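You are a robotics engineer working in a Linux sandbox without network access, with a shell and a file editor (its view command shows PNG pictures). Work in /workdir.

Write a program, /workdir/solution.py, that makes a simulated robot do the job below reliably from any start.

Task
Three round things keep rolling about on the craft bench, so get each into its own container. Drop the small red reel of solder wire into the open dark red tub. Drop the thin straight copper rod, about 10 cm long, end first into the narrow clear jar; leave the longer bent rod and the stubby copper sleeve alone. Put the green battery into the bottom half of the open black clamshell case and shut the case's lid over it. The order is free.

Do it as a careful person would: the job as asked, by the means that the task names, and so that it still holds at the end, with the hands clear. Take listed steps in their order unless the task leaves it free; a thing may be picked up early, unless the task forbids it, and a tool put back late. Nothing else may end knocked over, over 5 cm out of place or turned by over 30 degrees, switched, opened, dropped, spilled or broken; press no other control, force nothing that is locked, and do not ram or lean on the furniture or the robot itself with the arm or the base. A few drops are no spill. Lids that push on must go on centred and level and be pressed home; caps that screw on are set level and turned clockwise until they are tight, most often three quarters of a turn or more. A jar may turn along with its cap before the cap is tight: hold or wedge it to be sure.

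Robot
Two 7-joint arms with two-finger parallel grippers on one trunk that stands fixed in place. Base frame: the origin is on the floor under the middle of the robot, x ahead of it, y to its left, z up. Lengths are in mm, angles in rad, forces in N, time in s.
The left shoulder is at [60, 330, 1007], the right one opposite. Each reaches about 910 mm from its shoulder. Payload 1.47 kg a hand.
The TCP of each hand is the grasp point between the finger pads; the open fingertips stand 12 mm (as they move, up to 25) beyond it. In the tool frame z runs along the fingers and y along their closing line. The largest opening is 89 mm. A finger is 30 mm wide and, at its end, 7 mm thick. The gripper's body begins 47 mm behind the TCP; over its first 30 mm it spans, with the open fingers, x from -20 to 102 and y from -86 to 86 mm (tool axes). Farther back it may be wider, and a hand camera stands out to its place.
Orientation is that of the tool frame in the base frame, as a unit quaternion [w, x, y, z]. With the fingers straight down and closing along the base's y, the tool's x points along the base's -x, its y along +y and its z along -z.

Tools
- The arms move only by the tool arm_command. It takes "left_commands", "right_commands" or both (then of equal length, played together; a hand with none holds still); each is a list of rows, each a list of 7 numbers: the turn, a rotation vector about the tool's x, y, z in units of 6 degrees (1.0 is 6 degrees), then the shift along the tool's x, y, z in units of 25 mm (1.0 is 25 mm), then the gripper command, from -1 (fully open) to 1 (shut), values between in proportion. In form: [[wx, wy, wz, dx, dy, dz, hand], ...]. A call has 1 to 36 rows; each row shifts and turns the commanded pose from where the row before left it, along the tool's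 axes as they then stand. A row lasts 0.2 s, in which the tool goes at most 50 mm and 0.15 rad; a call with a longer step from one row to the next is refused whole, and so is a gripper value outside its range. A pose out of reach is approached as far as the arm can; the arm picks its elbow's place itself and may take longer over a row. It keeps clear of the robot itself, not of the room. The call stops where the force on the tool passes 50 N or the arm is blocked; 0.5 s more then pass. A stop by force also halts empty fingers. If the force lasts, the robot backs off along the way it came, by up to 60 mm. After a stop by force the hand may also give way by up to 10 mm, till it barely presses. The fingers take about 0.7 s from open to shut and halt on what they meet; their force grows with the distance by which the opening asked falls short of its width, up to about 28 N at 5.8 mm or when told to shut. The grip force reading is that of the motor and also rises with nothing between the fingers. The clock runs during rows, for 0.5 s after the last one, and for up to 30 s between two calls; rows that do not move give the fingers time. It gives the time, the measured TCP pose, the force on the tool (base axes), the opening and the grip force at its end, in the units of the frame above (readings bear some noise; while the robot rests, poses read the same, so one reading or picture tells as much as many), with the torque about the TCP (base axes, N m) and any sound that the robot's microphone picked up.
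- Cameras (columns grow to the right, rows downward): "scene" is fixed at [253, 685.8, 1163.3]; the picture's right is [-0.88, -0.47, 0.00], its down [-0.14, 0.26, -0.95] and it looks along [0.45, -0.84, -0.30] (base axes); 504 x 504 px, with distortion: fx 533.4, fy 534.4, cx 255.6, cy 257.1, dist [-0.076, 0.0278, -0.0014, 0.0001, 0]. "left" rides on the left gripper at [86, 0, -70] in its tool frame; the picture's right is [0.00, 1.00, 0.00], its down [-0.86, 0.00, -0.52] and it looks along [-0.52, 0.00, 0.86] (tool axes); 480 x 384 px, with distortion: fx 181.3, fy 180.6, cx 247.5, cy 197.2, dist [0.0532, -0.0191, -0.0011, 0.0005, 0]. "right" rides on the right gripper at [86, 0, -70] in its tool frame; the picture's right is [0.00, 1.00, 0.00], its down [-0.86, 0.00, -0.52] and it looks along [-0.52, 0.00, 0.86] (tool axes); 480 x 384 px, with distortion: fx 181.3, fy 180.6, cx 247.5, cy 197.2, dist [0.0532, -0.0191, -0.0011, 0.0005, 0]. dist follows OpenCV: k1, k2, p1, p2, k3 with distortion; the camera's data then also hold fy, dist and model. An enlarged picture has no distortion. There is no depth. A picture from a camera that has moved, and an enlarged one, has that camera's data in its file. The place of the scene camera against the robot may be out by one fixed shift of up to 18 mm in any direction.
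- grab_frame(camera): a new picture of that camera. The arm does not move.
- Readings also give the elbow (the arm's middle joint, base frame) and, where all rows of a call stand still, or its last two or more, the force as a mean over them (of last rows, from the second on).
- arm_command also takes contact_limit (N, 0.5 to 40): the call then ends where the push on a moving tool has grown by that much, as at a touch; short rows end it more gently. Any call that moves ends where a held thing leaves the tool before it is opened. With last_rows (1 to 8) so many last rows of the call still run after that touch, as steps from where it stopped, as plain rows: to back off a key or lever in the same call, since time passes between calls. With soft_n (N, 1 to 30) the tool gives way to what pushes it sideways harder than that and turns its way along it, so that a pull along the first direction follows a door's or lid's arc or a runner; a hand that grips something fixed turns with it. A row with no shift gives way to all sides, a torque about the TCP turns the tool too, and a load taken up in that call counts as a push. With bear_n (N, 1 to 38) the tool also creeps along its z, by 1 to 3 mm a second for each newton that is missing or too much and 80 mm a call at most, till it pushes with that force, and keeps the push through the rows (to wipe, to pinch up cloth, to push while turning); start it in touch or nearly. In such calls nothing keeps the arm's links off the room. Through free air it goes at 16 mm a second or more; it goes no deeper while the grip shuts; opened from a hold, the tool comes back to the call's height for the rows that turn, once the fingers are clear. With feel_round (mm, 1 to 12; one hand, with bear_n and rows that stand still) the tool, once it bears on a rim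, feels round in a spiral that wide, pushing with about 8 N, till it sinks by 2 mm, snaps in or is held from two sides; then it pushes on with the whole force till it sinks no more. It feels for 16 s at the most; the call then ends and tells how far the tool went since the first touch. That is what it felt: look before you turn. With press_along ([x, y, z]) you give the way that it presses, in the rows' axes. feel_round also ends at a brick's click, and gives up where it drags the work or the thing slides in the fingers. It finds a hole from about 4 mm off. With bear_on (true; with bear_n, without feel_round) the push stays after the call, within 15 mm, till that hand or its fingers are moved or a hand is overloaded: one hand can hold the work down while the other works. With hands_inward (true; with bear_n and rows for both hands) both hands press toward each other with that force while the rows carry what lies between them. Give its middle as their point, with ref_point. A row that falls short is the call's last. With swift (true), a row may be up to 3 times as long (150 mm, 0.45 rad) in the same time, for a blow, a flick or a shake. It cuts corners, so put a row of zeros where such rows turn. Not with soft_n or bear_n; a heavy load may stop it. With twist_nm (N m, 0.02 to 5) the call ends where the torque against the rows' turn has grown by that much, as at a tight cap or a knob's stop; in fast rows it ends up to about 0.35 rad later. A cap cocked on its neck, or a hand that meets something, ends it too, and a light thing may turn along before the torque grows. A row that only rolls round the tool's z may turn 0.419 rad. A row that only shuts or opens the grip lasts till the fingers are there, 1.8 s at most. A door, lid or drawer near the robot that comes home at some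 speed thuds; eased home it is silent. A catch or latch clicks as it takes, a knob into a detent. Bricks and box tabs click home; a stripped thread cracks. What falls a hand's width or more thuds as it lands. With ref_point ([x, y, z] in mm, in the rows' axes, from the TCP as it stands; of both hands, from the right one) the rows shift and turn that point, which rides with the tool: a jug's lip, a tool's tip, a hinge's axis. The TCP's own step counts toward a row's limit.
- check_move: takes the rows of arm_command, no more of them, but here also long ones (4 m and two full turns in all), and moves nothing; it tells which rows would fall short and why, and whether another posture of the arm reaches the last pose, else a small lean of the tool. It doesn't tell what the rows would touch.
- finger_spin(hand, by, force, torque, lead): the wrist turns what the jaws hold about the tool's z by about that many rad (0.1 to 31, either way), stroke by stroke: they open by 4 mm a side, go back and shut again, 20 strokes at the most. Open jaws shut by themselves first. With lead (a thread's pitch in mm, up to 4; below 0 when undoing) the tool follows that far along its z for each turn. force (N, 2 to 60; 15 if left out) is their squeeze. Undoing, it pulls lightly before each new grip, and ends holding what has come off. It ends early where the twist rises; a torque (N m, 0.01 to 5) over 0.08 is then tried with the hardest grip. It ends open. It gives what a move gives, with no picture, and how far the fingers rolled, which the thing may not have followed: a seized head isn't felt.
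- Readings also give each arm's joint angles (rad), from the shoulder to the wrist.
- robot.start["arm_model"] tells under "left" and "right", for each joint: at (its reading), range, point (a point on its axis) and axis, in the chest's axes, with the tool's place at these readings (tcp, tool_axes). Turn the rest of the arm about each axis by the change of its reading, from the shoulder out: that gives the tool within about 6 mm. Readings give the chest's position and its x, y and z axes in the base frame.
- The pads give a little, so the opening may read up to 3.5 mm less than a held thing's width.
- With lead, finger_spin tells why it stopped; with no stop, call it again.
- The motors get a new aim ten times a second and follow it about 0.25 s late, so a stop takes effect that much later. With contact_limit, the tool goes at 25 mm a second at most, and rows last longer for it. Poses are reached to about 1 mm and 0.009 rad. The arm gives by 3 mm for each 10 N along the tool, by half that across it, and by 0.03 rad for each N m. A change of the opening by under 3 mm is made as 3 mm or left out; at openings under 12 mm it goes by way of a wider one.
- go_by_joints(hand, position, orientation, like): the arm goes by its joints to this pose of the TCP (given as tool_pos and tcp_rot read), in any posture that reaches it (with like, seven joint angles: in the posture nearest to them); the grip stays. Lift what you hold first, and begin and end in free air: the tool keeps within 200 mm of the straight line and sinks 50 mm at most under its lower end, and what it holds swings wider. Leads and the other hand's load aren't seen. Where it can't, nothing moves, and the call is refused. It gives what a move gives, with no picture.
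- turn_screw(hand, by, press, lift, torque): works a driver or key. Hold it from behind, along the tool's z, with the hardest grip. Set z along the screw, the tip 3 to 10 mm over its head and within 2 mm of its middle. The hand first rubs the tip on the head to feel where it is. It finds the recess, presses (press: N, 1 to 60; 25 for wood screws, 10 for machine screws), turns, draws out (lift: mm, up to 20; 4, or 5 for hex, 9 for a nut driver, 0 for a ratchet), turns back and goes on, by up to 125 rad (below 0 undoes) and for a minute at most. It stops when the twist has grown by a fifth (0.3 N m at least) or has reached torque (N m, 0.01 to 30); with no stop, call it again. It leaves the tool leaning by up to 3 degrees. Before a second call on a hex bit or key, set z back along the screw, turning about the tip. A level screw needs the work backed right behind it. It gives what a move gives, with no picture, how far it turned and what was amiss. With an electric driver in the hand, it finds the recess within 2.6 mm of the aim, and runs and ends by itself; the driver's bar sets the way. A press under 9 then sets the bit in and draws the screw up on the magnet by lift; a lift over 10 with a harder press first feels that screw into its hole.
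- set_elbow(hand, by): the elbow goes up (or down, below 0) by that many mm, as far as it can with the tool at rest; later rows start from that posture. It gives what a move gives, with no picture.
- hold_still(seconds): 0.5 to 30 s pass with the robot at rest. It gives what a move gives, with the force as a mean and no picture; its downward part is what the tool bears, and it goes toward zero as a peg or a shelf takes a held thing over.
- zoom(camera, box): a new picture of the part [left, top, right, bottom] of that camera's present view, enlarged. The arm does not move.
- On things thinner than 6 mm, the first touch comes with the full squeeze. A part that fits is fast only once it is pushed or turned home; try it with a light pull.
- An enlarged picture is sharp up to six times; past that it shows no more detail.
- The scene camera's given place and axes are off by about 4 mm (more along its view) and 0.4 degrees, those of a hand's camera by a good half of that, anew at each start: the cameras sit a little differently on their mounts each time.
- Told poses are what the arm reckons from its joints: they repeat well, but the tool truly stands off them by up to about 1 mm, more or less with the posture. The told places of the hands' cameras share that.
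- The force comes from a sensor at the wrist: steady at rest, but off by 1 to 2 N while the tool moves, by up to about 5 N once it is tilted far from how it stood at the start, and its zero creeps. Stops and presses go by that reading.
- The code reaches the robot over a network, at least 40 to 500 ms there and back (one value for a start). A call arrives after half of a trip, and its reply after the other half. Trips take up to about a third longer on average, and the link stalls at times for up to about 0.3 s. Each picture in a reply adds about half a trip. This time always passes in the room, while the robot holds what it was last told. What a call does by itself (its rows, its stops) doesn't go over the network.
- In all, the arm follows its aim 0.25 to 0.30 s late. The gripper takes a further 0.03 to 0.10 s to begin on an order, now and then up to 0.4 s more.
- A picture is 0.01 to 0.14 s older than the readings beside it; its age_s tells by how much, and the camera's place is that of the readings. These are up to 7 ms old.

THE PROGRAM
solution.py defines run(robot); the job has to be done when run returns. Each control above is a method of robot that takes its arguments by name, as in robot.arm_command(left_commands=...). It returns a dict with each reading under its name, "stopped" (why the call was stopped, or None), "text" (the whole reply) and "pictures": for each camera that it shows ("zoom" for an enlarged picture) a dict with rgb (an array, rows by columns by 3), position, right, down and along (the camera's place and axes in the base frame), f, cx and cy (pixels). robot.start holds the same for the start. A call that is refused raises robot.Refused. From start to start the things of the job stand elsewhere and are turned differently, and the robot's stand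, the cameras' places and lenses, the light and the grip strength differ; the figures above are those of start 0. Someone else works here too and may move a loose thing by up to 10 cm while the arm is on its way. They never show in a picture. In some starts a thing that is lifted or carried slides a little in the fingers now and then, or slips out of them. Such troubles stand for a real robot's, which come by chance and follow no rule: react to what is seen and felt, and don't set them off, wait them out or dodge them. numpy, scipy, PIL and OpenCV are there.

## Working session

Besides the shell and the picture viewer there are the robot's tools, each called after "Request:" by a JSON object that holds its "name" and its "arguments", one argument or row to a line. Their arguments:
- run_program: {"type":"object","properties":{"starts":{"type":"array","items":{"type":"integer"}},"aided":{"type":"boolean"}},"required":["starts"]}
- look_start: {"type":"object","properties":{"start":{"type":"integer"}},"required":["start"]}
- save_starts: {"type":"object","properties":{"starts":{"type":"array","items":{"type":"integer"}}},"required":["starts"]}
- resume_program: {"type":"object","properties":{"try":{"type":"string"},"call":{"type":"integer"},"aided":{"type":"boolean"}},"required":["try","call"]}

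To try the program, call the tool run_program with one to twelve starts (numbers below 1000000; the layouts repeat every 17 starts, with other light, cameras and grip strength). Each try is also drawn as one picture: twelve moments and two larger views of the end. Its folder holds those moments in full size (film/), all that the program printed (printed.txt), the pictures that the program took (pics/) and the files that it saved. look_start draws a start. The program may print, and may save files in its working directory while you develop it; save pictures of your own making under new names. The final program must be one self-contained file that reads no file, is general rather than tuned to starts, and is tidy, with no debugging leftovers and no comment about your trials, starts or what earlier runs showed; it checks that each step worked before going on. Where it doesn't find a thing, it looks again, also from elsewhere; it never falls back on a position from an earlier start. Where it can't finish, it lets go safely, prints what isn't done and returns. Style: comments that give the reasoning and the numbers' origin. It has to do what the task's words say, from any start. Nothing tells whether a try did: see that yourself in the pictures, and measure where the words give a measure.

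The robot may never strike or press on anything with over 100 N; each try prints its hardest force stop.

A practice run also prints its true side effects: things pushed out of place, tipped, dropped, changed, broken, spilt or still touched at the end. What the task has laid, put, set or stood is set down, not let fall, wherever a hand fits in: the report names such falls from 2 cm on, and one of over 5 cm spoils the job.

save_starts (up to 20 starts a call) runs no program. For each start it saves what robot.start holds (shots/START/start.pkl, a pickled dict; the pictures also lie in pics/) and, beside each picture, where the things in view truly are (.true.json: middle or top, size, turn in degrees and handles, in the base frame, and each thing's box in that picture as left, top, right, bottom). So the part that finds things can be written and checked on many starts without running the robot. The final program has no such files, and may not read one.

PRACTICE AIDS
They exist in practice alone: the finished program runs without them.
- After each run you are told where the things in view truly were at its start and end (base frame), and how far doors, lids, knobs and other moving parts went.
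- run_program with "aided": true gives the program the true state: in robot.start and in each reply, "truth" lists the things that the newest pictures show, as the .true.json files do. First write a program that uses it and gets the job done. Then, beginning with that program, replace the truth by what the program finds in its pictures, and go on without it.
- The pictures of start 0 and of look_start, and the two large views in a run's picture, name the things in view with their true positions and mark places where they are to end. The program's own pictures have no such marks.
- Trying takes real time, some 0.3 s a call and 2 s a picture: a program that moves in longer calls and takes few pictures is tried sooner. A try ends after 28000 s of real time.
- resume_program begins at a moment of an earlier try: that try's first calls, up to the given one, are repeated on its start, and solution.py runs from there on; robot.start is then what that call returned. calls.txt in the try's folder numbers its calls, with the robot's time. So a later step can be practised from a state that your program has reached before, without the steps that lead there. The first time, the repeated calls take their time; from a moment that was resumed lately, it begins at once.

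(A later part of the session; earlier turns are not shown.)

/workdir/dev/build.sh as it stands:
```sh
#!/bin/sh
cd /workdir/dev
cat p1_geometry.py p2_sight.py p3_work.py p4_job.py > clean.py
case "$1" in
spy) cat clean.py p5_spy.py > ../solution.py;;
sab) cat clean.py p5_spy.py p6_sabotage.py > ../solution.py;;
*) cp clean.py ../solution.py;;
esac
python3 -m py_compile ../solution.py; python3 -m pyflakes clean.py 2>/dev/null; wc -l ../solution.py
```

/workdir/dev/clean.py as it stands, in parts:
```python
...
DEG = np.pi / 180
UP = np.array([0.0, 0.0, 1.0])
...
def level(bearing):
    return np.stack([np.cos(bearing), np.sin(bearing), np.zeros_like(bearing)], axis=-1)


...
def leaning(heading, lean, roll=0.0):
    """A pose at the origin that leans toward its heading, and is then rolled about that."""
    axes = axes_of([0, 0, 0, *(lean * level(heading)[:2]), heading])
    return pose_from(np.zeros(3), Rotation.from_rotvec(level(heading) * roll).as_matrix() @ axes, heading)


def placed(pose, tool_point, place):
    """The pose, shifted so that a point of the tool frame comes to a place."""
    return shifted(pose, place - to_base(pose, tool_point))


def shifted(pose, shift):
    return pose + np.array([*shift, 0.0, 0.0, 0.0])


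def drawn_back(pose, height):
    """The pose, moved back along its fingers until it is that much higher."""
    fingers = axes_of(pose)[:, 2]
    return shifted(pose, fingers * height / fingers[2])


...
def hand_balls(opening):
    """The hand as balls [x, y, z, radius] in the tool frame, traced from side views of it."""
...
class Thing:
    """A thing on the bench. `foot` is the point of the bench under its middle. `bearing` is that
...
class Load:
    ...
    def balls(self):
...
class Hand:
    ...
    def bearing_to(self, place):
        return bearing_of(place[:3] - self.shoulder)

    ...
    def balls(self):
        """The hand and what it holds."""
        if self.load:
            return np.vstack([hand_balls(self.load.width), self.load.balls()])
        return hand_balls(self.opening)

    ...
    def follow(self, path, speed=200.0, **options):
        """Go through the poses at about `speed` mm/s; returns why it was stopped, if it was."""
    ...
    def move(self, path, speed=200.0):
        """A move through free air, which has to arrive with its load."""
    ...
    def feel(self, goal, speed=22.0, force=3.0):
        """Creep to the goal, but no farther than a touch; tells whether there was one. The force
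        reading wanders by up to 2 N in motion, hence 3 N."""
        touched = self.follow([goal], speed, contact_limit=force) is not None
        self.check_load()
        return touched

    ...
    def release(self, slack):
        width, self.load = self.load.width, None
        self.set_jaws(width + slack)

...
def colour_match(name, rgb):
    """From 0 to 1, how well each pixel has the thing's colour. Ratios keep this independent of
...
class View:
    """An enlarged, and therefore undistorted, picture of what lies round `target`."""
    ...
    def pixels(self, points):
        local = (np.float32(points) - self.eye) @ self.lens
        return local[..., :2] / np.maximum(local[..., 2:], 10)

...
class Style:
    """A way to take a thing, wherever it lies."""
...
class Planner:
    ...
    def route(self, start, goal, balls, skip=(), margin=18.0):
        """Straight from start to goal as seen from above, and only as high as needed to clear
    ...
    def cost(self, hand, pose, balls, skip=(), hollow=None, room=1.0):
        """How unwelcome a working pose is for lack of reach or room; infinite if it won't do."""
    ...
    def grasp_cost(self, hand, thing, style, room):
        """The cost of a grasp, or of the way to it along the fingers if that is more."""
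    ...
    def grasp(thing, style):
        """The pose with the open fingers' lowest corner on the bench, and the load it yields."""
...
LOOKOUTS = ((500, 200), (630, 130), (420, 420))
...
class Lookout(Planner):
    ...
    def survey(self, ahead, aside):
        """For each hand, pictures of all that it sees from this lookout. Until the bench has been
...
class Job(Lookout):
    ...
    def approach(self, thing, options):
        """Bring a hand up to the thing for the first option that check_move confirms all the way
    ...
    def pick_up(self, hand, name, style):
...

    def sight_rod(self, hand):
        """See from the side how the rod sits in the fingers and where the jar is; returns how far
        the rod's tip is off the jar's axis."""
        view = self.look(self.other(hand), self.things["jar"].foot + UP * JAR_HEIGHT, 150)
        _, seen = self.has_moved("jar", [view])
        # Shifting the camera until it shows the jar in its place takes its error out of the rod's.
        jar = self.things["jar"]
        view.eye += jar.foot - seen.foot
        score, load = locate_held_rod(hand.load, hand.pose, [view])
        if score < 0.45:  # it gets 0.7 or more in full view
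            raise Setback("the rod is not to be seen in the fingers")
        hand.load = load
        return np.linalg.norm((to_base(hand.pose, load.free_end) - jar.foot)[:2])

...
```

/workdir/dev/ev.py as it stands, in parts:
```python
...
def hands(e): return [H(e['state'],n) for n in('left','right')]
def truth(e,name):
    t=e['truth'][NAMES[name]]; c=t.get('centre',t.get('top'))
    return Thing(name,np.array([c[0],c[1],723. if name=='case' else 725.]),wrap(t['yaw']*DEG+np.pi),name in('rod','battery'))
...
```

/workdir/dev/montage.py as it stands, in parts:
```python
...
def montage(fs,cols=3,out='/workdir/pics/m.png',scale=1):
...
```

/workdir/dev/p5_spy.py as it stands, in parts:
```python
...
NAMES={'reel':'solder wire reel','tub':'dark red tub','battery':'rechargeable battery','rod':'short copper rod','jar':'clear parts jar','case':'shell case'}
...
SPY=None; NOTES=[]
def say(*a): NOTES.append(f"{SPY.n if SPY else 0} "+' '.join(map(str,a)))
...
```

View /workdir/runs/015_start200/film.png

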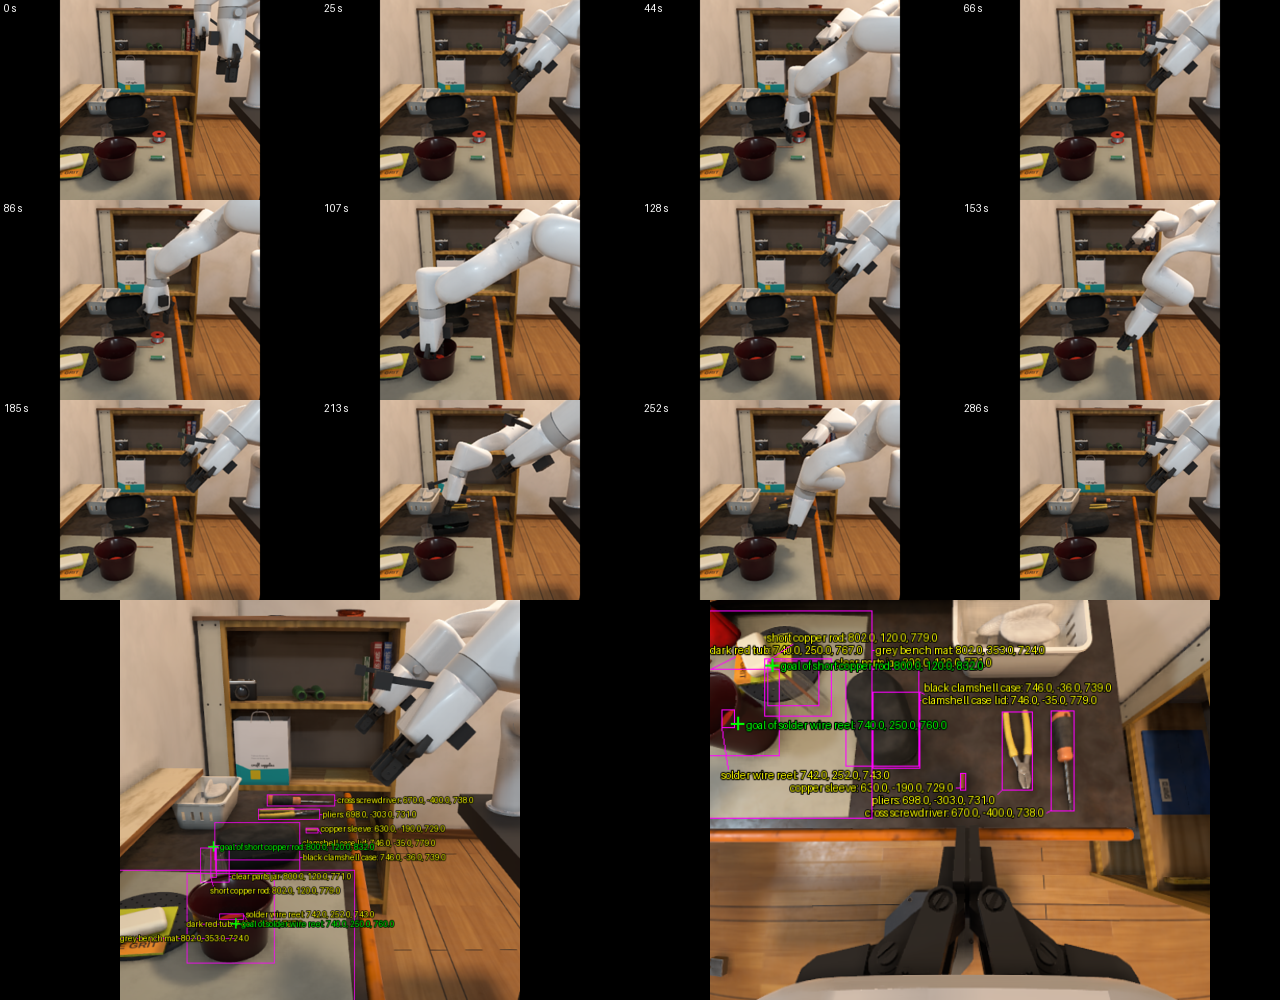

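```bash
cd /workdir; cp solution.py dev/clean_v2.py; ls runs/015_start200 runs/015_start200/film; cat runs/015_start200/calls.txt | head -40; cat dev/montage.py
```

```text
runs/015_start200:
calls.txt
film
film.png
pics
printed.txt
solution.py

runs/015_start200/film:
00_0s.png
01_25s.png
02_44s.png
03_66s.png
04_86s.png
05_107s.png
06_128s.png
07_153s.png
08_185s.png
09_213s.png
10_252s.png
11_286s.png
1 4.2 s go_by_joints
2 8.8 s go_by_joints
3 9.2 s zoom
4 9.5 s zoom
5 9.8 s zoom
6 10.1 s zoom
7 19.8 s zoom
8 20.2 s zoom
9 24.8 s zoom
10 25.1 s zoom
11 29.5 s check_move
12 32.6 s arm_command
13 32.9 s check_move
14 37.8 s arm_command
15 38.0 s zoom
16 39.2 s arm_command
17 43.8 s arm_command
18 44.8 s arm_command
19 46.5 s arm_command
20 48.1 s arm_command
21 48.4 s check_move
22 53.5 s arm_command
23 53.7 s check_move
24 56.8 s arm_command
25 57.0 s zoom
26 57.3 s zoom
27 57.6 s zoom
28 57.9 s zoom
29 66.2 s zoom
30 66.7 s zoom
31 72.2 s zoom
32 72.5 s zoom
33 77.6 s check_move
34 80.7 s arm_command
35 80.9 s check_move
36 86.2 s arm_command
37 86.4 s zoom
38 87.7 s arm_command
39 92.2 s arm_command
40 93.3 s arm_command
import sys,glob
from PIL import Image, ImageDraw
def montage(fs,cols=3,out='/workdir/pics/m.png',scale=1):
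    ims=[Image.open(f) if isinstance(f,str) else Image.fromarray(f) for f in fs]
    ims=[i.resize((int(i.size[0]*scale),int(i.size[1]*scale)),Image.LANCZOS) for i in ims] if scale!=1 else ims
    W=max(i.size[0] for i in ims);H=max(i.size[1] for i in ims)
    M=Image.new('RGB',(W*cols,H*((len(ims)+cols-1)//cols)))
    for k,im in enumerate(ims):
        M.paste(im,((k%cols)*W,(k//cols)*H))
        if isinstance(fs[k],str): ImageDraw.Draw(M).text(((k%cols)*W+3,(k//cols)*H+3),'/'.join(fs[k].split('/')[-3::2]),fill=(255,255,0))
    M.save(out)
if __name__=='__main__':
    montage(sys.argv[3:],int(sys.argv[1]),scale=float(sys.argv[2]))
```

```bash
cd /workdir; ls runs/015_start201/pics | tail -12; python3 - <<'EOF'
import glob,sys
sys.path.insert(0,'dev')
from montage import montage
fs=[sorted(glob.glob(f'runs/015_start{n}/pics/*zoom*.png'))[-5] for n in range(200,212)]
montage(fs,4,scale=0.62)
EOF
```

```text
157_zoom.json
157_zoom.png
158_zoom.json
158_zoom.png
159_zoom.json
159_zoom.png
160_zoom.json
160_zoom.png
161_zoom.json
161_zoom.png
162_zoom.json
162_zoom.png
```

View /workdir/pics/m.png

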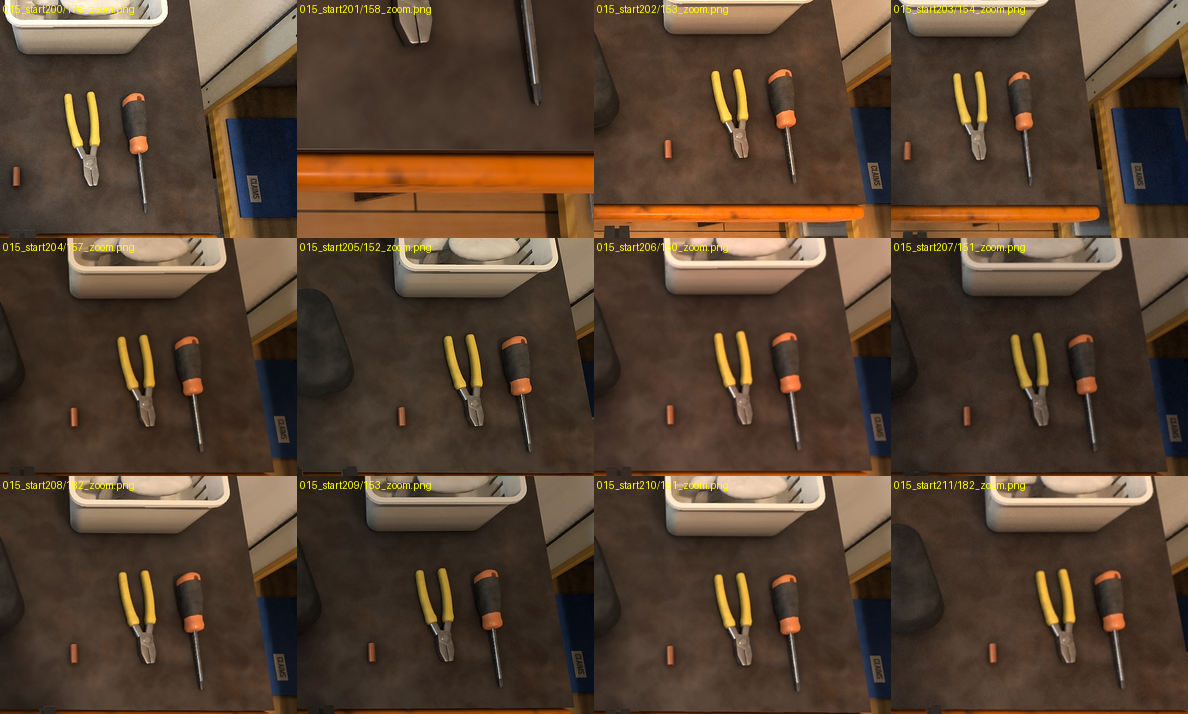

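```bash
cd /workdir; python3 - <<'EOF'
import glob,sys
sys.path.insert(0,'dev')
from montage import montage
fs=[sorted(glob.glob(f'runs/015_start{n}/pics/*zoom*.png'))[-6 if n!=201 else -8] for n in range(200,212)]
montage(fs,4,scale=0.66)
EOF
```

```text
(no output)
```

View /workdir/pics/m.png

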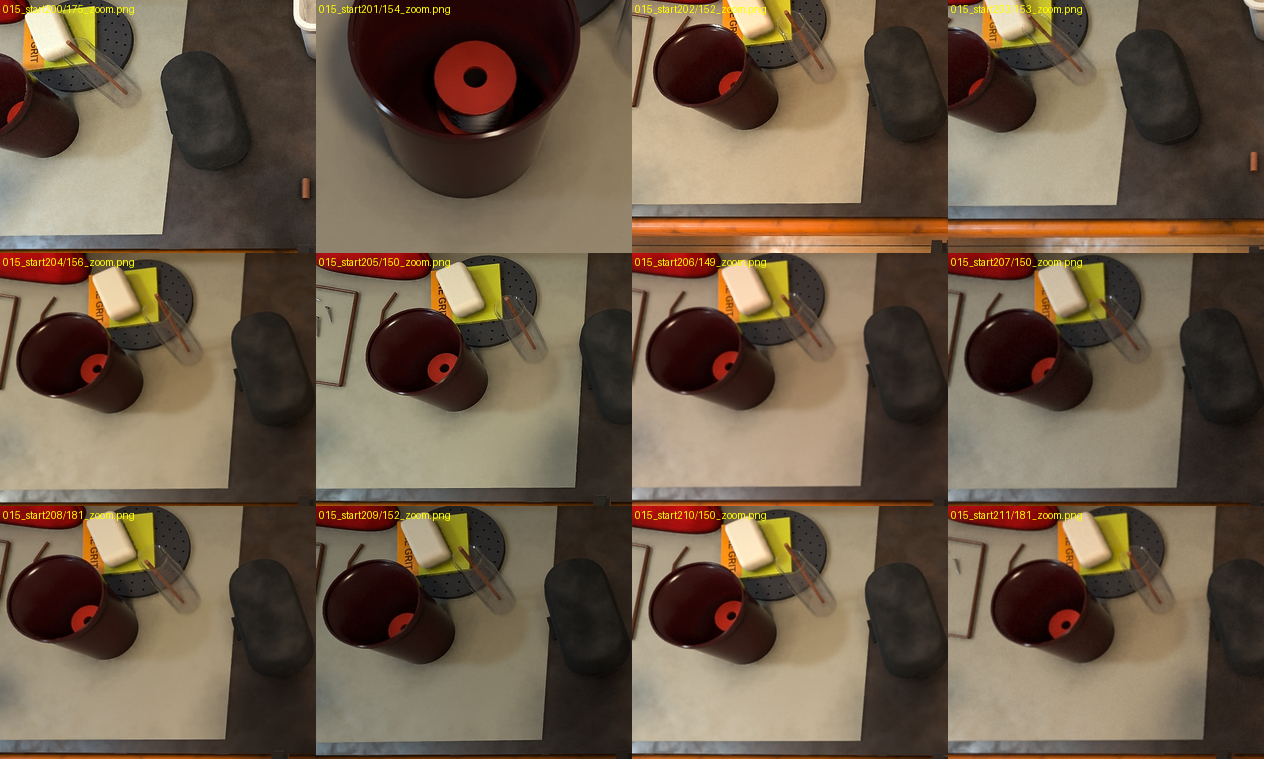

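```bash
cd /workdir; tail -16 runs/015_start201/calls.txt; python3 - <<'EOF'
import glob,sys
sys.path.insert(0,'dev')
from montage import montage
fs=sorted(glob.glob(f'runs/015_start201/pics/*zoom*.png'))[-14:]
montage(fs,5,scale=0.52)
EOF
```

```text
121 242.5 s check_move
122 249.7 s arm_command
123 249.8 s check_move
124 253.0 s arm_command
125 253.2 s zoom
126 253.4 s zoom
127 253.7 s zoom
128 254.0 s zoom
129 256.6 s zoom
130 257.1 s zoom
131 257.5 s zoom
132 257.9 s zoom
133 258.3 s zoom
134 258.7 s zoom
135 259.1 s zoom
136 259.4 s zoom
```

View /workdir/pics/m.png

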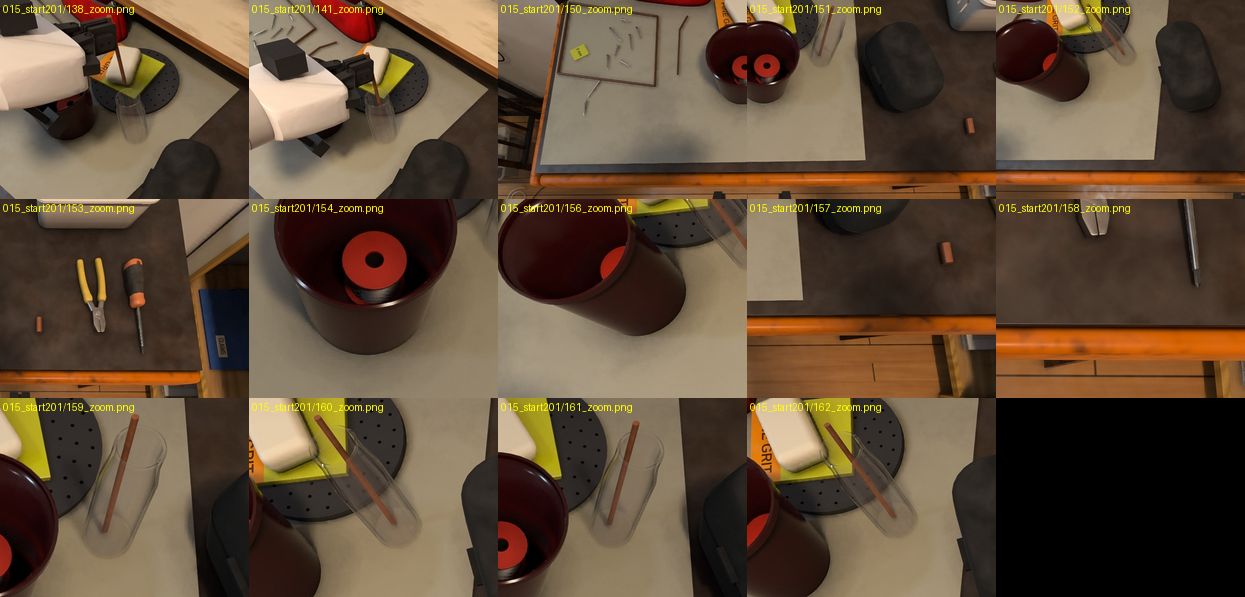

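```bash
cd /workdir/dev; cat > p7_reel_side.py <<'EOF'


# dev only: lays the reel on its side, somewhere near its place, before its turn
_transfer=Job.transfer
RNG=None; DONE=set()
def transfer(self,name):
    global RNG
    if RNG is None: RNG=np.random.default_rng(int(SPY.start['pictures']['left']['rgb'].sum()))
    if name=='reel' and name not in DONE:
        DONE.add(name); home=self.things[name]
        for _ in range(300):
            hand=self.hands[RNG.integers(2)]; sg=RNG.choice([-1,1])
            style=Style(hand.bearing_to(home.foot)+RNG.uniform(-2,2)-home.bearing,sg*42*DEG,0,24,0)
            if self.grasp_cost(hand,home,style,5)==np.inf: continue
            g,load=self.grasp(home,style)
            place=home.foot+level(RNG.uniform(0,2*np.pi))*RNG.uniform(0,70)
            if place[0]<575: continue
            goal=placed(leaning(g[5]+RNG.uniform(-1,1),-sg*45*DEG),load.middle,place+UP*28)
            if self.cost(hand,goal,np.vstack([hand_balls(75),load.balls()]),('reel',),room=4)==np.inf: continue
            way=self.approach(home,[(0,hand,style,goal)])
            if way: break
        print('SABOTAGE',np.round(place[:2]),round(goal[5]/DEG),bool(way))
        self.pick_up(hand,name,style)
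        hand.move(self.route(hand.pose,shifted(goal,UP*60),hand.balls(),(name,)),100); hand.feel(shifted(goal,-UP*10))
        hand.release(22); hand.follow([drawn_back(hand.pose,70)],60)
        self.survey(*LOOKOUTS[0]); T=SPY.truth[NAMES[name]]
        print('   now',T['centre'],T['yaw'],T.get('tilt'),'call',SPY.n); say('SABOTAGED')
        return
    _transfer(self,name)
Job.transfer=transfer
EOF
sed -i 's|^\*) cp clean.py|side) cat clean.py p5_spy.py p7_reel_side.py > ../solution.py;;\n*) cp clean.py|' build.sh; ./build.sh side
```

```text
1390 ../solution.py
```

Request:
{"name": "run_program", "arguments": {
  "starts": [130,131,132,133],
  "aided": true
}}

```text
start 130: the program crashed; ended at 26 s after 10 calls; force stops 0; side effects: none; picture: runs/016_start130/film.png
truly, at the start (base frame, mm): solder wire reel middle [609.0, -45.0, 739.0], turned 180.0 degrees; dark red tub middle [740.0, 150.0, 767.0], turned 180.0 degrees; rechargeable battery middle [610.0, 90.0, 732.0], turned 180.0 degrees; shell case top [746.0, -136.0, 727.0], turned -162.0 degrees; short copper rod middle [680.0, 15.0, 728.0], turned 180.0 degrees; clear parts jar middle [800.0, 20.0, 771.0], turned 180.0 degrees; clamshell case lid middle [770.0, -214.0, 809.0], turned to 95.0 degrees (shut 0.0, open 95.0); copper sleeve middle [630.0, -290.0, 729.0], turned 180.0 degrees
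truly, at the end (base frame, mm): solder wire reel middle [609.0, -45.0, 739.0], turned 180.0 degrees; dark red tub middle [740.0, 150.0, 767.0], turned 180.0 degrees; rechargeable battery middle [610.0, 90.0, 732.0], turned 180.0 degrees; shell case top [746.0, -136.0, 727.0], turned -162.0 degrees; short copper rod middle [680.0, 15.0, 728.0], turned 180.0 degrees; clear parts jar middle [800.0, 20.0, 771.0], turned 180.0 degrees; clamshell case lid middle [770.0, -214.0, 809.0], turned to 95.0 degrees (shut 0.0, open 95.0); copper sleeve middle [630.0, -290.0, 729.0], turned 180.0 degrees; black clamshell case middle [746.0, -136.0, 739.0], turned -162.0 degrees; pliers middle [698.0, -403.0, 731.0], turned -175.0 degrees; grey bench mat middle [802.0, 253.0, 724.0], turned 180.0 degrees; cross screwdriver middle [670.0, -500.0, 738.0], turned -176.0 degrees
truly, parts that move: clamshell case lid turns from 0 (shut) to 95 (open) degrees: 95 at the start, 95 to 95 on the way, 95 at the end
Traceback (most recent call last):
  File "solution.py", line 1358, in run
    try: Job(SPY).work()
         ~~~~~~~~~~~~~^^
  File "solution.py", line 1070, in work
    self.shut_lid() if step == "lid" else self.transfer(step)
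                                          ~~~~~~~~~~~~~^^^^^^
  File "solution.py", line 1382, in transfer
    print('SABOTAGE',np.round(place[:2]),round(goal[5]/DEG),bool(way))
                                                                 ^^^
UnboundLocalError: cannot access local variable 'way' where it is not associated with a value

start 131: the program crashed; ended at 26 s after 10 calls; force stops 0; side effects: none; picture: runs/016_start131/film.png
truly, at the start (base frame, mm): solder wire reel middle [609.0, 5.0, 739.0], turned 180.0 degrees; dark red tub middle [740.0, 200.0, 767.0], turned 180.0 degrees; rechargeable battery middle [610.0, 140.0, 732.0], turned 180.0 degrees; shell case top [746.0, -86.0, 727.0], turned -162.0 degrees; short copper rod middle [680.0, 65.0, 728.0], turned 180.0 degrees; clear parts jar middle [800.0, 70.0, 771.0], turned 180.0 degrees; clamshell case lid middle [771.0, -164.0, 809.0], turned to 95.0 degrees (shut 0.0, open 95.0); copper sleeve middle [630.0, -240.0, 729.0], turned 180.0 degrees
truly, at the end (base frame, mm): solder wire reel middle [609.0, 5.0, 739.0], turned 180.0 degrees; dark red tub middle [740.0, 200.0, 767.0], turned 180.0 degrees; rechargeable battery middle [610.0, 140.0, 732.0], turned 180.0 degrees; shell case top [746.0, -86.0, 727.0], turned -162.0 degrees; short copper rod middle [680.0, 65.0, 728.0], turned 180.0 degrees; clear parts jar middle [800.0, 70.0, 771.0], turned 180.0 degrees; clamshell case lid middle [771.0, -164.0, 809.0], turned to 95.0 degrees (shut 0.0, open 95.0); copper sleeve middle [630.0, -240.0, 729.0], turned 180.0 degrees; pliers middle [698.0, -353.0, 731.0], turned -175.0 degrees; black clamshell case middle [746.0, -86.0, 739.0], turned -162.0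 degrees; cross screwdriver middle [670.0, -450.0, 738.0], turned -176.0 degrees; grey bench mat middle [802.0, 303.0, 724.0], turned 180.0 degrees
truly, parts that move: clamshell case lid turns from 0 (shut) to 95 (open) degrees: 95 at the start, 95 to 95 on the way, 95 at the end
Traceback (most recent call last):
  File "solution.py", line 1358, in run
    try: Job(SPY).work()
         ~~~~~~~~~~~~~^^
  File "solution.py", line 1070, in work
    self.shut_lid() if step == "lid" else self.transfer(step)
                                          ~~~~~~~~~~~~~^^^^^^
  File "solution.py", line 1382, in transfer
    print('SABOTAGE',np.round(place[:2]),round(goal[5]/DEG),bool(way))
                                                                 ^^^
UnboundLocalError: cannot access local variable 'way' where it is not associated with a value

start 132: the program crashed; ended at 26 s after 10 calls; force stops 0; side effects: none; picture: runs/016_start132/film.png
truly, at the start (base frame, mm): solder wire reel middle [609.0, 55.0, 739.0], turned 180.0 degrees; dark red tub middle [740.0, 250.0, 767.0], turned 180.0 degrees; rechargeable battery middle [610.0, 190.0, 732.0], turned 180.0 degrees; shell case top [746.0, -36.0, 727.0], turned -162.0 degrees; short copper rod middle [680.0, 115.0, 728.0], turned 180.0 degrees; clear parts jar middle [800.0, 120.0, 771.0], turned 180.0 degrees; clamshell case lid middle [771.0, -114.0, 809.0], turned to 95.0 degrees (shut 0.0, open 95.0); copper sleeve middle [630.0, -190.0, 729.0], turned 180.0 degrees
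truly, at the end (base frame, mm): solder wire reel middle [609.0, 55.0, 739.0], turned 180.0 degrees; dark red tub middle [740.0, 250.0, 767.0], turned 180.0 degrees; rechargeable battery middle [610.0, 190.0, 732.0], turned 180.0 degrees; shell case top [746.0, -36.0, 727.0], turned -162.0 degrees; short copper rod middle [680.0, 115.0, 728.0], turned 180.0 degrees; clear parts jar middle [800.0, 120.0, 771.0], turned 180.0 degrees; clamshell case lid middle [771.0, -114.0, 809.0], turned to 95.0 degrees (shut 0.0, open 95.0); copper sleeve middle [630.0, -190.0, 729.0], turned 180.0 degrees; pliers middle [698.0, -303.0, 731.0], turned -175.0 degrees; cross screwdriver middle [670.0, -400.0, 738.0], turned -176.0 degrees; black clamshell case middle [746.0, -36.0, 739.0], turned -162.0 degrees; grey bench mat middle [802.0, 353.0, 724.0], turned 180.0 degrees
truly, parts that move: clamshell case lid turns from 0 (shut) to 95 (open) degrees: 95 at the start, 95 to 95 on the way, 95 at the end
Traceback (most recent call last):
  File "solution.py", line 1358, in run
    try: Job(SPY).work()
         ~~~~~~~~~~~~~^^
  File "solution.py", line 1070, in work
    self.shut_lid() if step == "lid" else self.transfer(step)
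                                          ~~~~~~~~~~~~~^^^^^^
  File "solution.py", line 1382, in transfer
    print('SABOTAGE',np.round(place[:2]),round(goal[5]/DEG),bool(way))
                                                                 ^^^
UnboundLocalError: cannot access local variable 'way' where it is not associated with a value

start 133: the program crashed; ended at 23 s after 10 calls; force stops 0; side effects: none; picture: runs/016_start133/film.png
truly, at the start (base frame, mm): solder wire reel middle [659.0, 5.0, 739.0], turned 180.0 degrees; dark red tub middle [790.0, 200.0, 767.0], turned 180.0 degrees; rechargeable battery middle [660.0, 140.0, 732.0], turned 180.0 degrees; shell case top [796.0, -86.0, 727.0], turned -162.0 degrees; short copper rod middle [730.0, 65.0, 728.0], turned 180.0 degrees; clear parts jar middle [850.0, 70.0, 771.0], turned 180.0 degrees; clamshell case lid middle [821.0, -164.0, 809.0], turned to 95.0 degrees (shut 0.0, open 95.0)
truly, at the end (base frame, mm): solder wire reel middle [659.0, 5.0, 739.0], turned 180.0 degrees; dark red tub middle [790.0, 200.0, 767.0], turned 180.0 degrees; rechargeable battery middle [660.0, 140.0, 732.0], turned 180.0 degrees; shell case top [796.0, -86.0, 727.0], turned -162.0 degrees; short copper rod middle [730.0, 65.0, 728.0], turned 180.0 degrees; clear parts jar middle [850.0, 70.0, 771.0], turned 180.0 degrees; clamshell case lid middle [821.0, -164.0, 809.0], turned to 95.0 degrees (shut 0.0, open 95.0); copper sleeve middle [680.0, -240.0, 729.0], turned 180.0 degrees; pliers middle [748.0, -353.0, 731.0], turned -175.0 degrees; black clamshell case middle [796.0, -86.0, 739.0], turned -162.0 degrees; cross screwdriver middle [720.0, -450.0, 738.0], turned -176.0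 degrees
truly, parts that move: clamshell case lid turns from 0 (shut) to 95 (open) degrees: 95 at the start, 95 to 95 on the way, 95 at the end
Traceback (most recent call last):
  File "solution.py", line 1358, in run
    try: Job(SPY).work()
         ~~~~~~~~~~~~~^^
  File "solution.py", line 1070, in work
    self.shut_lid() if step == "lid" else self.transfer(step)
                                          ~~~~~~~~~~~~~^^^^^^
  File "solution.py", line 1382, in transfer
    print('SABOTAGE',np.round(place[:2]),round(goal[5]/DEG),bool(way))
                                                                 ^^^
UnboundLocalError: cannot access local variable 'way' where it is not associated with a value
```

```bash
cd /workdir/dev; sed -i 's/sg\*42\*DEG,0,24,0/-22*DEG,0,24,0/; s/-sg\*45\*DEG/55*DEG/' p7_reel_side.py; ./build.sh side; cat > t20.py <<'EOF'
import pickle,sys,glob
sys.path.insert(0,'/workdir/dev')
from clean import *
class R: pass
r=R(); r.start=pickle.load(open(glob.glob('/workdir/shots/*/start.pkl')[0],'rb'))
J=Job(r); J.bench=725.
for dx in (0,50):
    f=lambda x,y: np.array([x+dx,y,725.])
    J.things=dict(reel=Thing('reel',f(609,-45)),battery=Thing('battery',f(610,90),0,True),rod=Thing('rod',f(680,15),0,True),tub=Thing('tub',f(740,150)),jar=Thing('jar',f(800,20)),case=Thing('case',f(746,-136),18*DEG))
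    RNG=np.random.default_rng(0); self=J; home=J.things['reel']; n=[0,0]
    for _ in range(300):
        hand=self.hands[RNG.integers(2)]
        style=Style(hand.bearing_to(home.foot)+RNG.uniform(-2,2)-home.bearing,-22*DEG,0,24,0)
        if self.grasp_cost(hand,home,style,5)==np.inf: continue
        n[0]+=1
        g,load=self.grasp(home,style)
        place=home.foot+level(RNG.uniform(0,2*np.pi))*RNG.uniform(0,70)
        if place[0]<575: continue
        goal=placed(leaning(g[5]+RNG.uniform(-1,1),55*DEG),load.middle,place+UP*28)
        if self.cost(hand,goal,np.vstack([hand_balls(75),load.balls()]),('reel',),room=4)==np.inf: continue
        n[1]+=1
    print(dx,n)
EOF
python3 t20.py
```

```text
1390 ../solution.py
0 [141, 58]
50 [81, 23]
```

Request:
{"name": "run_program", "arguments": {
  "starts": [130,131,132,133],
  "aided": true
}}

```text
start 130: the program ran to its end; ended at 407 s after 209 calls; force stops 0; side effects: none; picture: runs/017_start130/film.png
truly, at the start (base frame, mm): solder wire reel middle [609.0, -45.0, 739.0], turned 180.0 degrees; dark red tub middle [740.0, 150.0, 767.0], turned 180.0 degrees; rechargeable battery middle [610.0, 90.0, 732.0], turned 180.0 degrees; shell case top [746.0, -136.0, 727.0], turned -162.0 degrees; short copper rod middle [680.0, 15.0, 728.0], turned 180.0 degrees; clear parts jar middle [800.0, 20.0, 771.0], turned 180.0 degrees; clamshell case lid middle [770.0, -214.0, 809.0], turned to 95.0 degrees (shut 0.0, open 95.0); copper sleeve middle [630.0, -290.0, 729.0], turned 180.0 degrees
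truly, at the end (base frame, mm): solder wire reel middle [746.0, 147.0, 743.0], turned -41.0 degrees; dark red tub middle [740.0, 150.0, 767.0], turned -180.0 degrees; rechargeable battery middle [744.0, -141.0, 734.0], turned -125.0 degrees; shell case top [746.0, -136.0, 727.0], turned -162.0 degrees; short copper rod middle [803.0, 22.0, 779.0], turned -126.0 degrees; clear parts jar middle [800.0, 20.0, 771.0], turned 180.0 degrees; clamshell case lid middle [746.0, -135.0, 779.0], turned to -0.0 degrees (shut 0.0, open 95.0); copper sleeve middle [630.0, -290.0, 729.0], turned 180.0 degrees; black clamshell case middle [746.0, -136.0, 739.0], turned -162.0 degrees; pliers middle [698.0, -403.0, 731.0], turned -175.0 degrees; grey bench mat middle [802.0, 253.0, 724.0], turned 180.0 degrees; cross screwdriver middle [670.0, -500.0, 738.0], turned -176.0 degrees
truly, parts that move: clamshell case lid turns from 0 (shut) to 95 (open) degrees: 95 at the start, -0 to 95 on the way, -0 at the end
SABOTAGE [ 635. -108.] -55 True
   now [610.0, -89.0, 738.0] -63.0 178 call 32
   STOPPED 140 stopped in row 18 (left hand): the held thing left the tool; the commanded pose is now the measured one
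Starting over: the rod slipped out of the fingers

start 131: the program ran to its end; ended at 303 s after 159 calls; force stops 0; side effects: none; picture: runs/017_start131/film.png
truly, at the start (base frame, mm): solder wire reel middle [609.0, 5.0, 739.0], turned 180.0 degrees; dark red tub middle [740.0, 200.0, 767.0], turned 180.0 degrees; rechargeable battery middle [610.0, 140.0, 732.0], turned 180.0 degrees; shell case top [746.0, -86.0, 727.0], turned -162.0 degrees; short copper rod middle [680.0, 65.0, 728.0], turned 180.0 degrees; clear parts jar middle [800.0, 70.0, 771.0], turned 180.0 degrees; clamshell case lid middle [771.0, -164.0, 809.0], turned to 95.0 degrees (shut 0.0, open 95.0); copper sleeve middle [630.0, -240.0, 729.0], turned 180.0 degrees
truly, at the end (base frame, mm): solder wire reel middle [744.0, 198.0, 756.0], turned 168.0 degrees; dark red tub middle [740.0, 200.0, 767.0], turned 180.0 degrees; rechargeable battery middle [741.0, -81.0, 734.0], turned 149.0 degrees; short copper rod middle [801.0, 71.0, 779.0], turned -110.0 degrees; clear parts jar middle [800.0, 70.0, 771.0], turned 180.0 degrees; clamshell case lid middle [746.0, -85.0, 779.0], turned to -0.0 degrees (shut 0.0, open 95.0); copper sleeve middle [630.0, -240.0, 729.0], turned 180.0 degrees; pliers middle [698.0, -353.0, 731.0], turned -175.0 degrees; black clamshell case middle [746.0, -86.0, 739.0], turned -162.0 degrees; cross screwdriver middle [670.0, -450.0, 738.0], turned -176.0 degrees; grey bench mat middle [802.0, 303.0, 724.0], turned 180.0 degrees
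truly, parts that move: clamshell case lid turns from 0 (shut) to 95 (open) degrees: 95 at the start, -0 to 95 on the way, -0 at the end
SABOTAGE [604.   5.] -106 True
   now [601.0, 12.0, 752.0] 164.0 90 call 32

start 132: the program ran to its end; ended at 621 s after 262 calls; force stops 0; side effects: none; picture: runs/017_start132/film.png
truly, at the start (base frame, mm): solder wire reel middle [609.0, 55.0, 739.0], turned 180.0 degrees; dark red tub middle [740.0, 250.0, 767.0], turned 180.0 degrees; rechargeable battery middle [610.0, 190.0, 732.0], turned 180.0 degrees; shell case top [746.0, -36.0, 727.0], turned -162.0 degrees; short copper rod middle [680.0, 115.0, 728.0], turned 180.0 degrees; clear parts jar middle [800.0, 120.0, 771.0], turned 180.0 degrees; clamshell case lid middle [771.0, -114.0, 809.0], turned to 95.0 degrees (shut 0.0, open 95.0); copper sleeve middle [630.0, -190.0, 729.0], turned 180.0 degrees
truly, at the end (base frame, mm): solder wire reel middle [740.0, 250.0, 743.0], turned -154.0 degrees; dark red tub middle [740.0, 250.0, 767.0], turned -180.0 degrees; rechargeable battery middle [710.0, -43.0, 734.0], turned 172.0 degrees; short copper rod middle [801.0, 121.0, 779.0], turned -141.0 degrees; clear parts jar middle [800.0, 120.0, 771.0], turned 180.0 degrees; clamshell case lid middle [746.0, -36.0, 779.0], turned to -0.0 degrees (shut 0.0, open 95.0); copper sleeve middle [630.0, -190.0, 729.0], turned 180.0 degrees; pliers middle [698.0, -303.0, 731.0], turned -175.0 degrees; cross screwdriver middle [670.0, -400.0, 738.0], turned -176.0 degrees; black clamshell case middle [746.0, -36.0, 739.0], turned -162.0 degrees; grey bench mat middle [802.0, 353.0, 724.0], turned 180.0 degrees
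truly, parts that move: clamshell case lid turns from 0 (shut) to 95 (open) degrees: 95 at the start, -0 to 95 on the way, -0 at the end
SABOTAGE [610.  56.] -17 True
   STOPPED 20 stopped in row 3 (right hand): the held thing left the tool; the commanded pose is now the measured one
Starting over: the reel slipped out of the fingers
Starting over: the rod is not to be seen in the fingers
Starting over: the rod slipped out of the fingers
   STOPPED 164 stopped in row 1 (left hand): the held thing left the tool; the commanded pose is now the measured one
Starting over: the left hand was stopped: stopped in row 1 (left hand): the held thing left the tool; the commanded pose is now the measured one
Starting over: the rod is not to be seen in the fingers
Starting over: the fingers missed the rod

start 133: the program ran to its end; ended at 383 s after 205 calls; force stops 0; side effects: none; picture: runs/017_start133/film.png
truly, at the start (base frame, mm): solder wire reel middle [659.0, 5.0, 739.0], turned 180.0 degrees; dark red tub middle [790.0, 200.0, 767.0], turned 180.0 degrees; rechargeable battery middle [660.0, 140.0, 732.0], turned 180.0 degrees; shell case top [796.0, -86.0, 727.0], turned -162.0 degrees; short copper rod middle [730.0, 65.0, 728.0], turned 180.0 degrees; clear parts jar middle [850.0, 70.0, 771.0], turned 180.0 degrees; clamshell case lid middle [821.0, -164.0, 809.0], turned to 95.0 degrees (shut 0.0, open 95.0)
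truly, at the end (base frame, mm): solder wire reel middle [786.0, 201.0, 756.0], turned -10.0 degrees; dark red tub middle [790.0, 200.0, 767.0], turned 180.0 degrees; rechargeable battery middle [754.0, -89.0, 734.0], turned 130.0 degrees; short copper rod middle [850.0, 70.0, 779.0], turned -111.0 degrees; clear parts jar middle [850.0, 70.0, 771.0], turned 180.0 degrees; clamshell case lid middle [796.0, -85.0, 779.0], turned to -0.0 degrees (shut 0.0, open 95.0); copper sleeve middle [680.0, -240.0, 729.0], turned 180.0 degrees; pliers middle [748.0, -353.0, 731.0], turned -175.0 degrees; black clamshell case middle [796.0, -86.0, 739.0], turned -162.0 degrees; cross screwdriver middle [720.0, -450.0, 738.0], turned -176.0 degrees
truly, parts that move: clamshell case lid turns from 0 (shut) to 95 (open) degrees: 95 at the start, -0 to 95 on the way, -0 at the end
SABOTAGE [607.  -8.] -19 True
   now [587.0, -16.0, 750.0] -116.0 90 call 32
   STOPPED 85 stopped in row 8 (right hand): the held thing left the tool; the commanded pose is now the measured one
Starting over: the battery slipped out of the fingers
Starting over: the fingers missed the battery
```

```bash
cd /workdir/runs; grep -v "loc find\|loc sightings\|loc <\|loc is_inside" 017_start132/notes.txt | sed -n '1,200p' | cut -c1-200 | awk '$1>=110'; echo; grep "MOVED\|SETBACK\|HEARD" 017_start130/notes.txt 017_start133/notes.txt | cut -c1-200
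```

```text
120  injar 0.13
124  approach rod 60 ('left', [0, 17, 0], 24, -37)
125  loc has_moved rod lying 1 9 0.86 next 0.00 [1 0] -1
125  loc has_moved rod lying 1 130 0.86 next 0.50 [1 0] -1
127  feel pick_up left True dz 18.2 tip 725.2 w 29.9 [17. -1. -1.]
133  loc has_moved jar  1 9 0.56 next 0.25 [0 3] 0
133  loc has_moved jar  1 130 0.56 next 0.26 [0 3] 0
133  held 0.59 tip change [ 3. -0. -3.] angle 15 err [-3. -0. -2.] (139.0, 90)
134  feel insert_rod left False dz -0.4 tip 878.7 w 6.0 [  73.   -2. -181.]
135  feel insert_rod left False dz -0.4 tip 858.7 w 6.0 [  73.   -1. -181.]
136  loc has_moved jar  1 9 0.41 next 0.21 [0 4] 0
136  loc has_moved jar  1 130 0.41 next 0.21 [0 4] 0
136  held 0.41 tip change [15.  0. 15.] angle 30 err [ -5.   0. -22.] (30.0, 90)
136 SETBACK the rod is not to be seen in the fingers
152  injar 0.13
156  approach rod 56 ('left', [0, 17, 0], 24, -37)
157  loc has_moved rod lying 1 9 0.87 next 0.00 [0 1] -1
157  loc has_moved rod lying 1 130 0.87 next 0.55 [0 1] -1
159  feel pick_up left True dz 18.1 tip 725.1 w 29.9 [17. -1. -1.]
162    MOVED short copper rod [681.0, 116.0, 728.0] -> [661.0, 114.0, 728.0] -180.0 11
162 SETBACK the rod slipped out of the fingers
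164 SETBACK the left hand was stopped: stopped in row 1 (left hand): the held thing left the tool; the commanded pose is now the measured one
176  injar 0.13
180  approach rod 64 ('left', [0, 17, 0], 24, -37)
181  loc has_moved rod lying 1 9 0.88 next 0.00 [1 1] -1
181  loc has_moved rod lying 1 130 0.88 next 0.53 [1 1] -1
183  feel pick_up left True dz 18.3 tip 725.4 w 29.9 [17. -0. -1.]
189  loc has_moved jar  1 9 0.55 next 0.26 [1 4] 0
189  loc has_moved jar  1 130 0.55 next 0.27 [1 4] 0
189  held 0.53 tip change [ 3. -0. -2.] angle 17 err [-4. -1. -2.] (-127.0, 90)
190  feel insert_rod left False dz -0.1 tip 879.0 w 6.0 [  73.   -1. -181.]
191  feel insert_rod left False dz 0.0 tip 859.1 w 6.0 [  73.   -1. -181.]
192  loc has_moved jar  1 9 0.41 next 0.21 [0 4] 0
192  loc has_moved jar  1 130 0.41 next 0.21 [0 4] 0
192  held 0.44 tip change [19.  0. 11.] angle 23 err [ -4.  -1. -25.] (-106.0, 90)
192 SETBACK the rod is not to be seen in the fingers
208  injar 0.13
212  approach rod 64 ('left', [0, 17, 0], 24, -37)
213  loc has_moved rod lying 1 9 0.88 next 0.00 [0 1] -3
213  loc has_moved rod lying 1 130 0.88 next 0.54 [0 1] -3
215    MOVED short copper rod [661.0, 112.0, 728.0] -> [651.0, 47.0, 728.0] 178.0 26
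215  feel pick_up left True dz 18.3 tip 725.4 w 29.9 [17. -1. -3.]
219 SETBACK the fingers missed the rod
231  injar 0.14
235  approach rod 60 ('left', [0, 17, 0], 24, -37)
236  loc has_moved rod lying 1 9 0.85 next 0.00 [1 1] -3
236  loc has_moved rod lying 1 130 0.85 next 0.52 [1 1] -3
238  feel pick_up left True dz 18.2 tip 725.2 w 29.9 [17. -1. -3.]
244  loc has_moved jar  1 9 0.50 next 0.00 [-1  4] 0
244  loc has_moved jar  1 130 0.50 next 0.31 [-1  4] 0
244  held 0.50 tip change [ 0. -0. -0.] angle 16 err [ 0. -1. -0.] (54.0, 90)
245  feel insert_rod left False dz -0.1 tip 879.0 w 6.0 [  73.   -2. -181.]
246  feel insert_rod left False dz -0.1 tip 859.1 w 6.0 [  73.   -1. -181.]
247  loc has_moved jar  1 9 0.36 next 0.00 [-2  5] 0
247  loc has_moved jar  1 130 0.36 next 0.22 [-2  5] 0
247  held 0.45 tip change [8. 0. 8.] angle 22 err [  0.  -0. -10.] (100.0, 90)
248  feel insert_rod left False dz 0.5 tip 819.6 w 6.0 [  73.   -1. -181.]
249    MOVED short copper rod [801.0, 120.0, 808.0] -> [801.0, 121.0, 779.0] 66.0 90
262  injar 0.72

017_start130/notes.txt:23    MOVED solder wire reel [636.0, -110.0, 785.0] -> [610.0, -89.0, 738.0] -63.0 178
017_start130/notes.txt:59    MOVED solder wire reel [744.0, 148.0, 749.0] -> [746.0, 147.0, 743.0] -41.0 180
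017_start130/notes.txt:140    MOVED short copper rod [668.0, 16.0, 768.0] -> [705.0, 57.0, 728.0] 118.0 17
017_start130/notes.txt:140 SETBACK the rod slipped out of the fingers
017_start130/notes.txt:162 SETBACK None
017_start130/notes.txt:196    MOVED short copper rod [803.0, 22.0, 808.0] -> [803.0, 22.0, 779.0] 72.0 90
017_start133/notes.txt:23    MOVED solder wire reel [608.0, -7.0, 754.0] -> [590.0, -13.0, 750.0] -109.0 90
017_start133/notes.txt:24    MOVED solder wire reel [590.0, -13.0, 750.0] -> [587.0, -16.0, 750.0] -116.0 90
017_start133/notes.txt:59    MOVED solder wire reel [796.0, 199.0, 771.0] -> [786.0, 201.0, 756.0] -10.0 90
017_start133/notes.txt:85    MOVED rechargeable battery [636.0, 136.0, 772.0] -> [676.0, 79.0, 732.0] -180.0 51
017_start133/notes.txt:85 SETBACK the battery slipped out of the fingers
017_start133/notes.txt:104    MOVED rechargeable battery [676.0, 79.0, 732.0] -> [735.0, 102.0, 732.0] -177.0 13
017_start133/notes.txt:108 SETBACK the fingers missed the battery
017_start133/notes.txt:141    MOVED short copper rod [852.0, 71.0, 811.0] -> [850.0, 70.0, 779.0] -118.0 90
```

```bash
cd /workdir; cat > dev/t21.py <<'EOF'
import pickle,sys
sys.path.insert(0,'/workdir/dev')
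from clean import *
from montage import montage
L=pickle.load(open('/workdir/runs/017_start132/log.pkl','rb'))
ims=[]
for e in L:
    if 'sight_rod' in e['tag'] and e['n'] in (133,136,247):
        p=e['pictures']['zoom']; T=e['truth']['short copper rod']
        v=View(p,np.array(T['centre']),[])
        c=v.pixels(np.array(T['centre'])).astype(int)
        cm=colour_match('rod',v.rgb)
        sl=(slice(max(c[1]-70,0),c[1]+90),slice(c[0]-60,c[0]+60))
        ims+=[p['rgb'][sl],np.repeat((cm[sl]*255).astype(np.uint8)[...,None],3,2)]
        for k in (-45,-30,-15,0,15):
            q=v.pixels(np.array(T['centre'])+UP*k).round().astype(int); print(e['n'],k,p['rgb'][q[1],q[0]-5:q[0]+6:2].tolist())
montage(ims,6,scale=1.9)
EOF
python3 dev/t21.py
```

```text
133 -45 [[94, 51, 30], [77, 35, 15], [70, 34, 15], [141, 114, 90], [160, 132, 105], [164, 134, 105]]
133 -30 [[95, 48, 26], [90, 41, 19], [77, 36, 15], [184, 152, 126], [229, 198, 168], [230, 196, 166]]
133 -15 [[93, 43, 21], [86, 39, 20], [76, 38, 16], [229, 197, 166], [244, 214, 177], [244, 211, 174]]
133 0 [[77, 34, 14], [70, 32, 14], [96, 64, 45], [252, 222, 189], [245, 212, 177], [243, 210, 175]]
133 15 [[37, 27, 21], [39, 29, 22], [39, 13, 6], [77, 14, 9], [77, 5, 1], [69, 3, 2]]
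136 -45 [[79, 39, 20], [92, 47, 25], [80, 46, 27], [65, 47, 35], [88, 71, 57], [104, 87, 74]]
136 -30 [[99, 52, 27], [89, 45, 21], [88, 51, 32], [58, 41, 27], [55, 43, 28], [60, 50, 26]]
136 -15 [[84, 42, 10], [86, 42, 19], [86, 45, 12], [154, 132, 53], [160, 141, 37], [162, 143, 39]]
136 0 [[76, 38, 18], [68, 31, 11], [81, 46, 22], [166, 131, 92], [160, 126, 83], [155, 123, 80]]
136 15 [[32, 22, 15], [31, 23, 15], [26, 16, 3], [233, 211, 178], [233, 203, 165], [237, 204, 165]]
247 -45 [[92, 56, 35], [104, 59, 36], [108, 66, 45], [99, 70, 54], [86, 68, 58], [79, 62, 54]]
247 -30 [[94, 56, 37], [110, 57, 32], [92, 46, 22], [98, 65, 32], [87, 69, 20], [125, 107, 40]]
247 -15 [[99, 52, 22], [95, 49, 24], [89, 52, 21], [133, 106, 48], [130, 109, 36], [132, 110, 38]]
247 0 [[87, 47, 20], [80, 38, 18], [69, 32, 9], [204, 166, 130], [255, 215, 168], [254, 213, 165]]
247 15 [[39, 29, 22], [28, 13, 7], [77, 53, 33], [255, 242, 205], [255, 230, 191], [255, 230, 191]]
```

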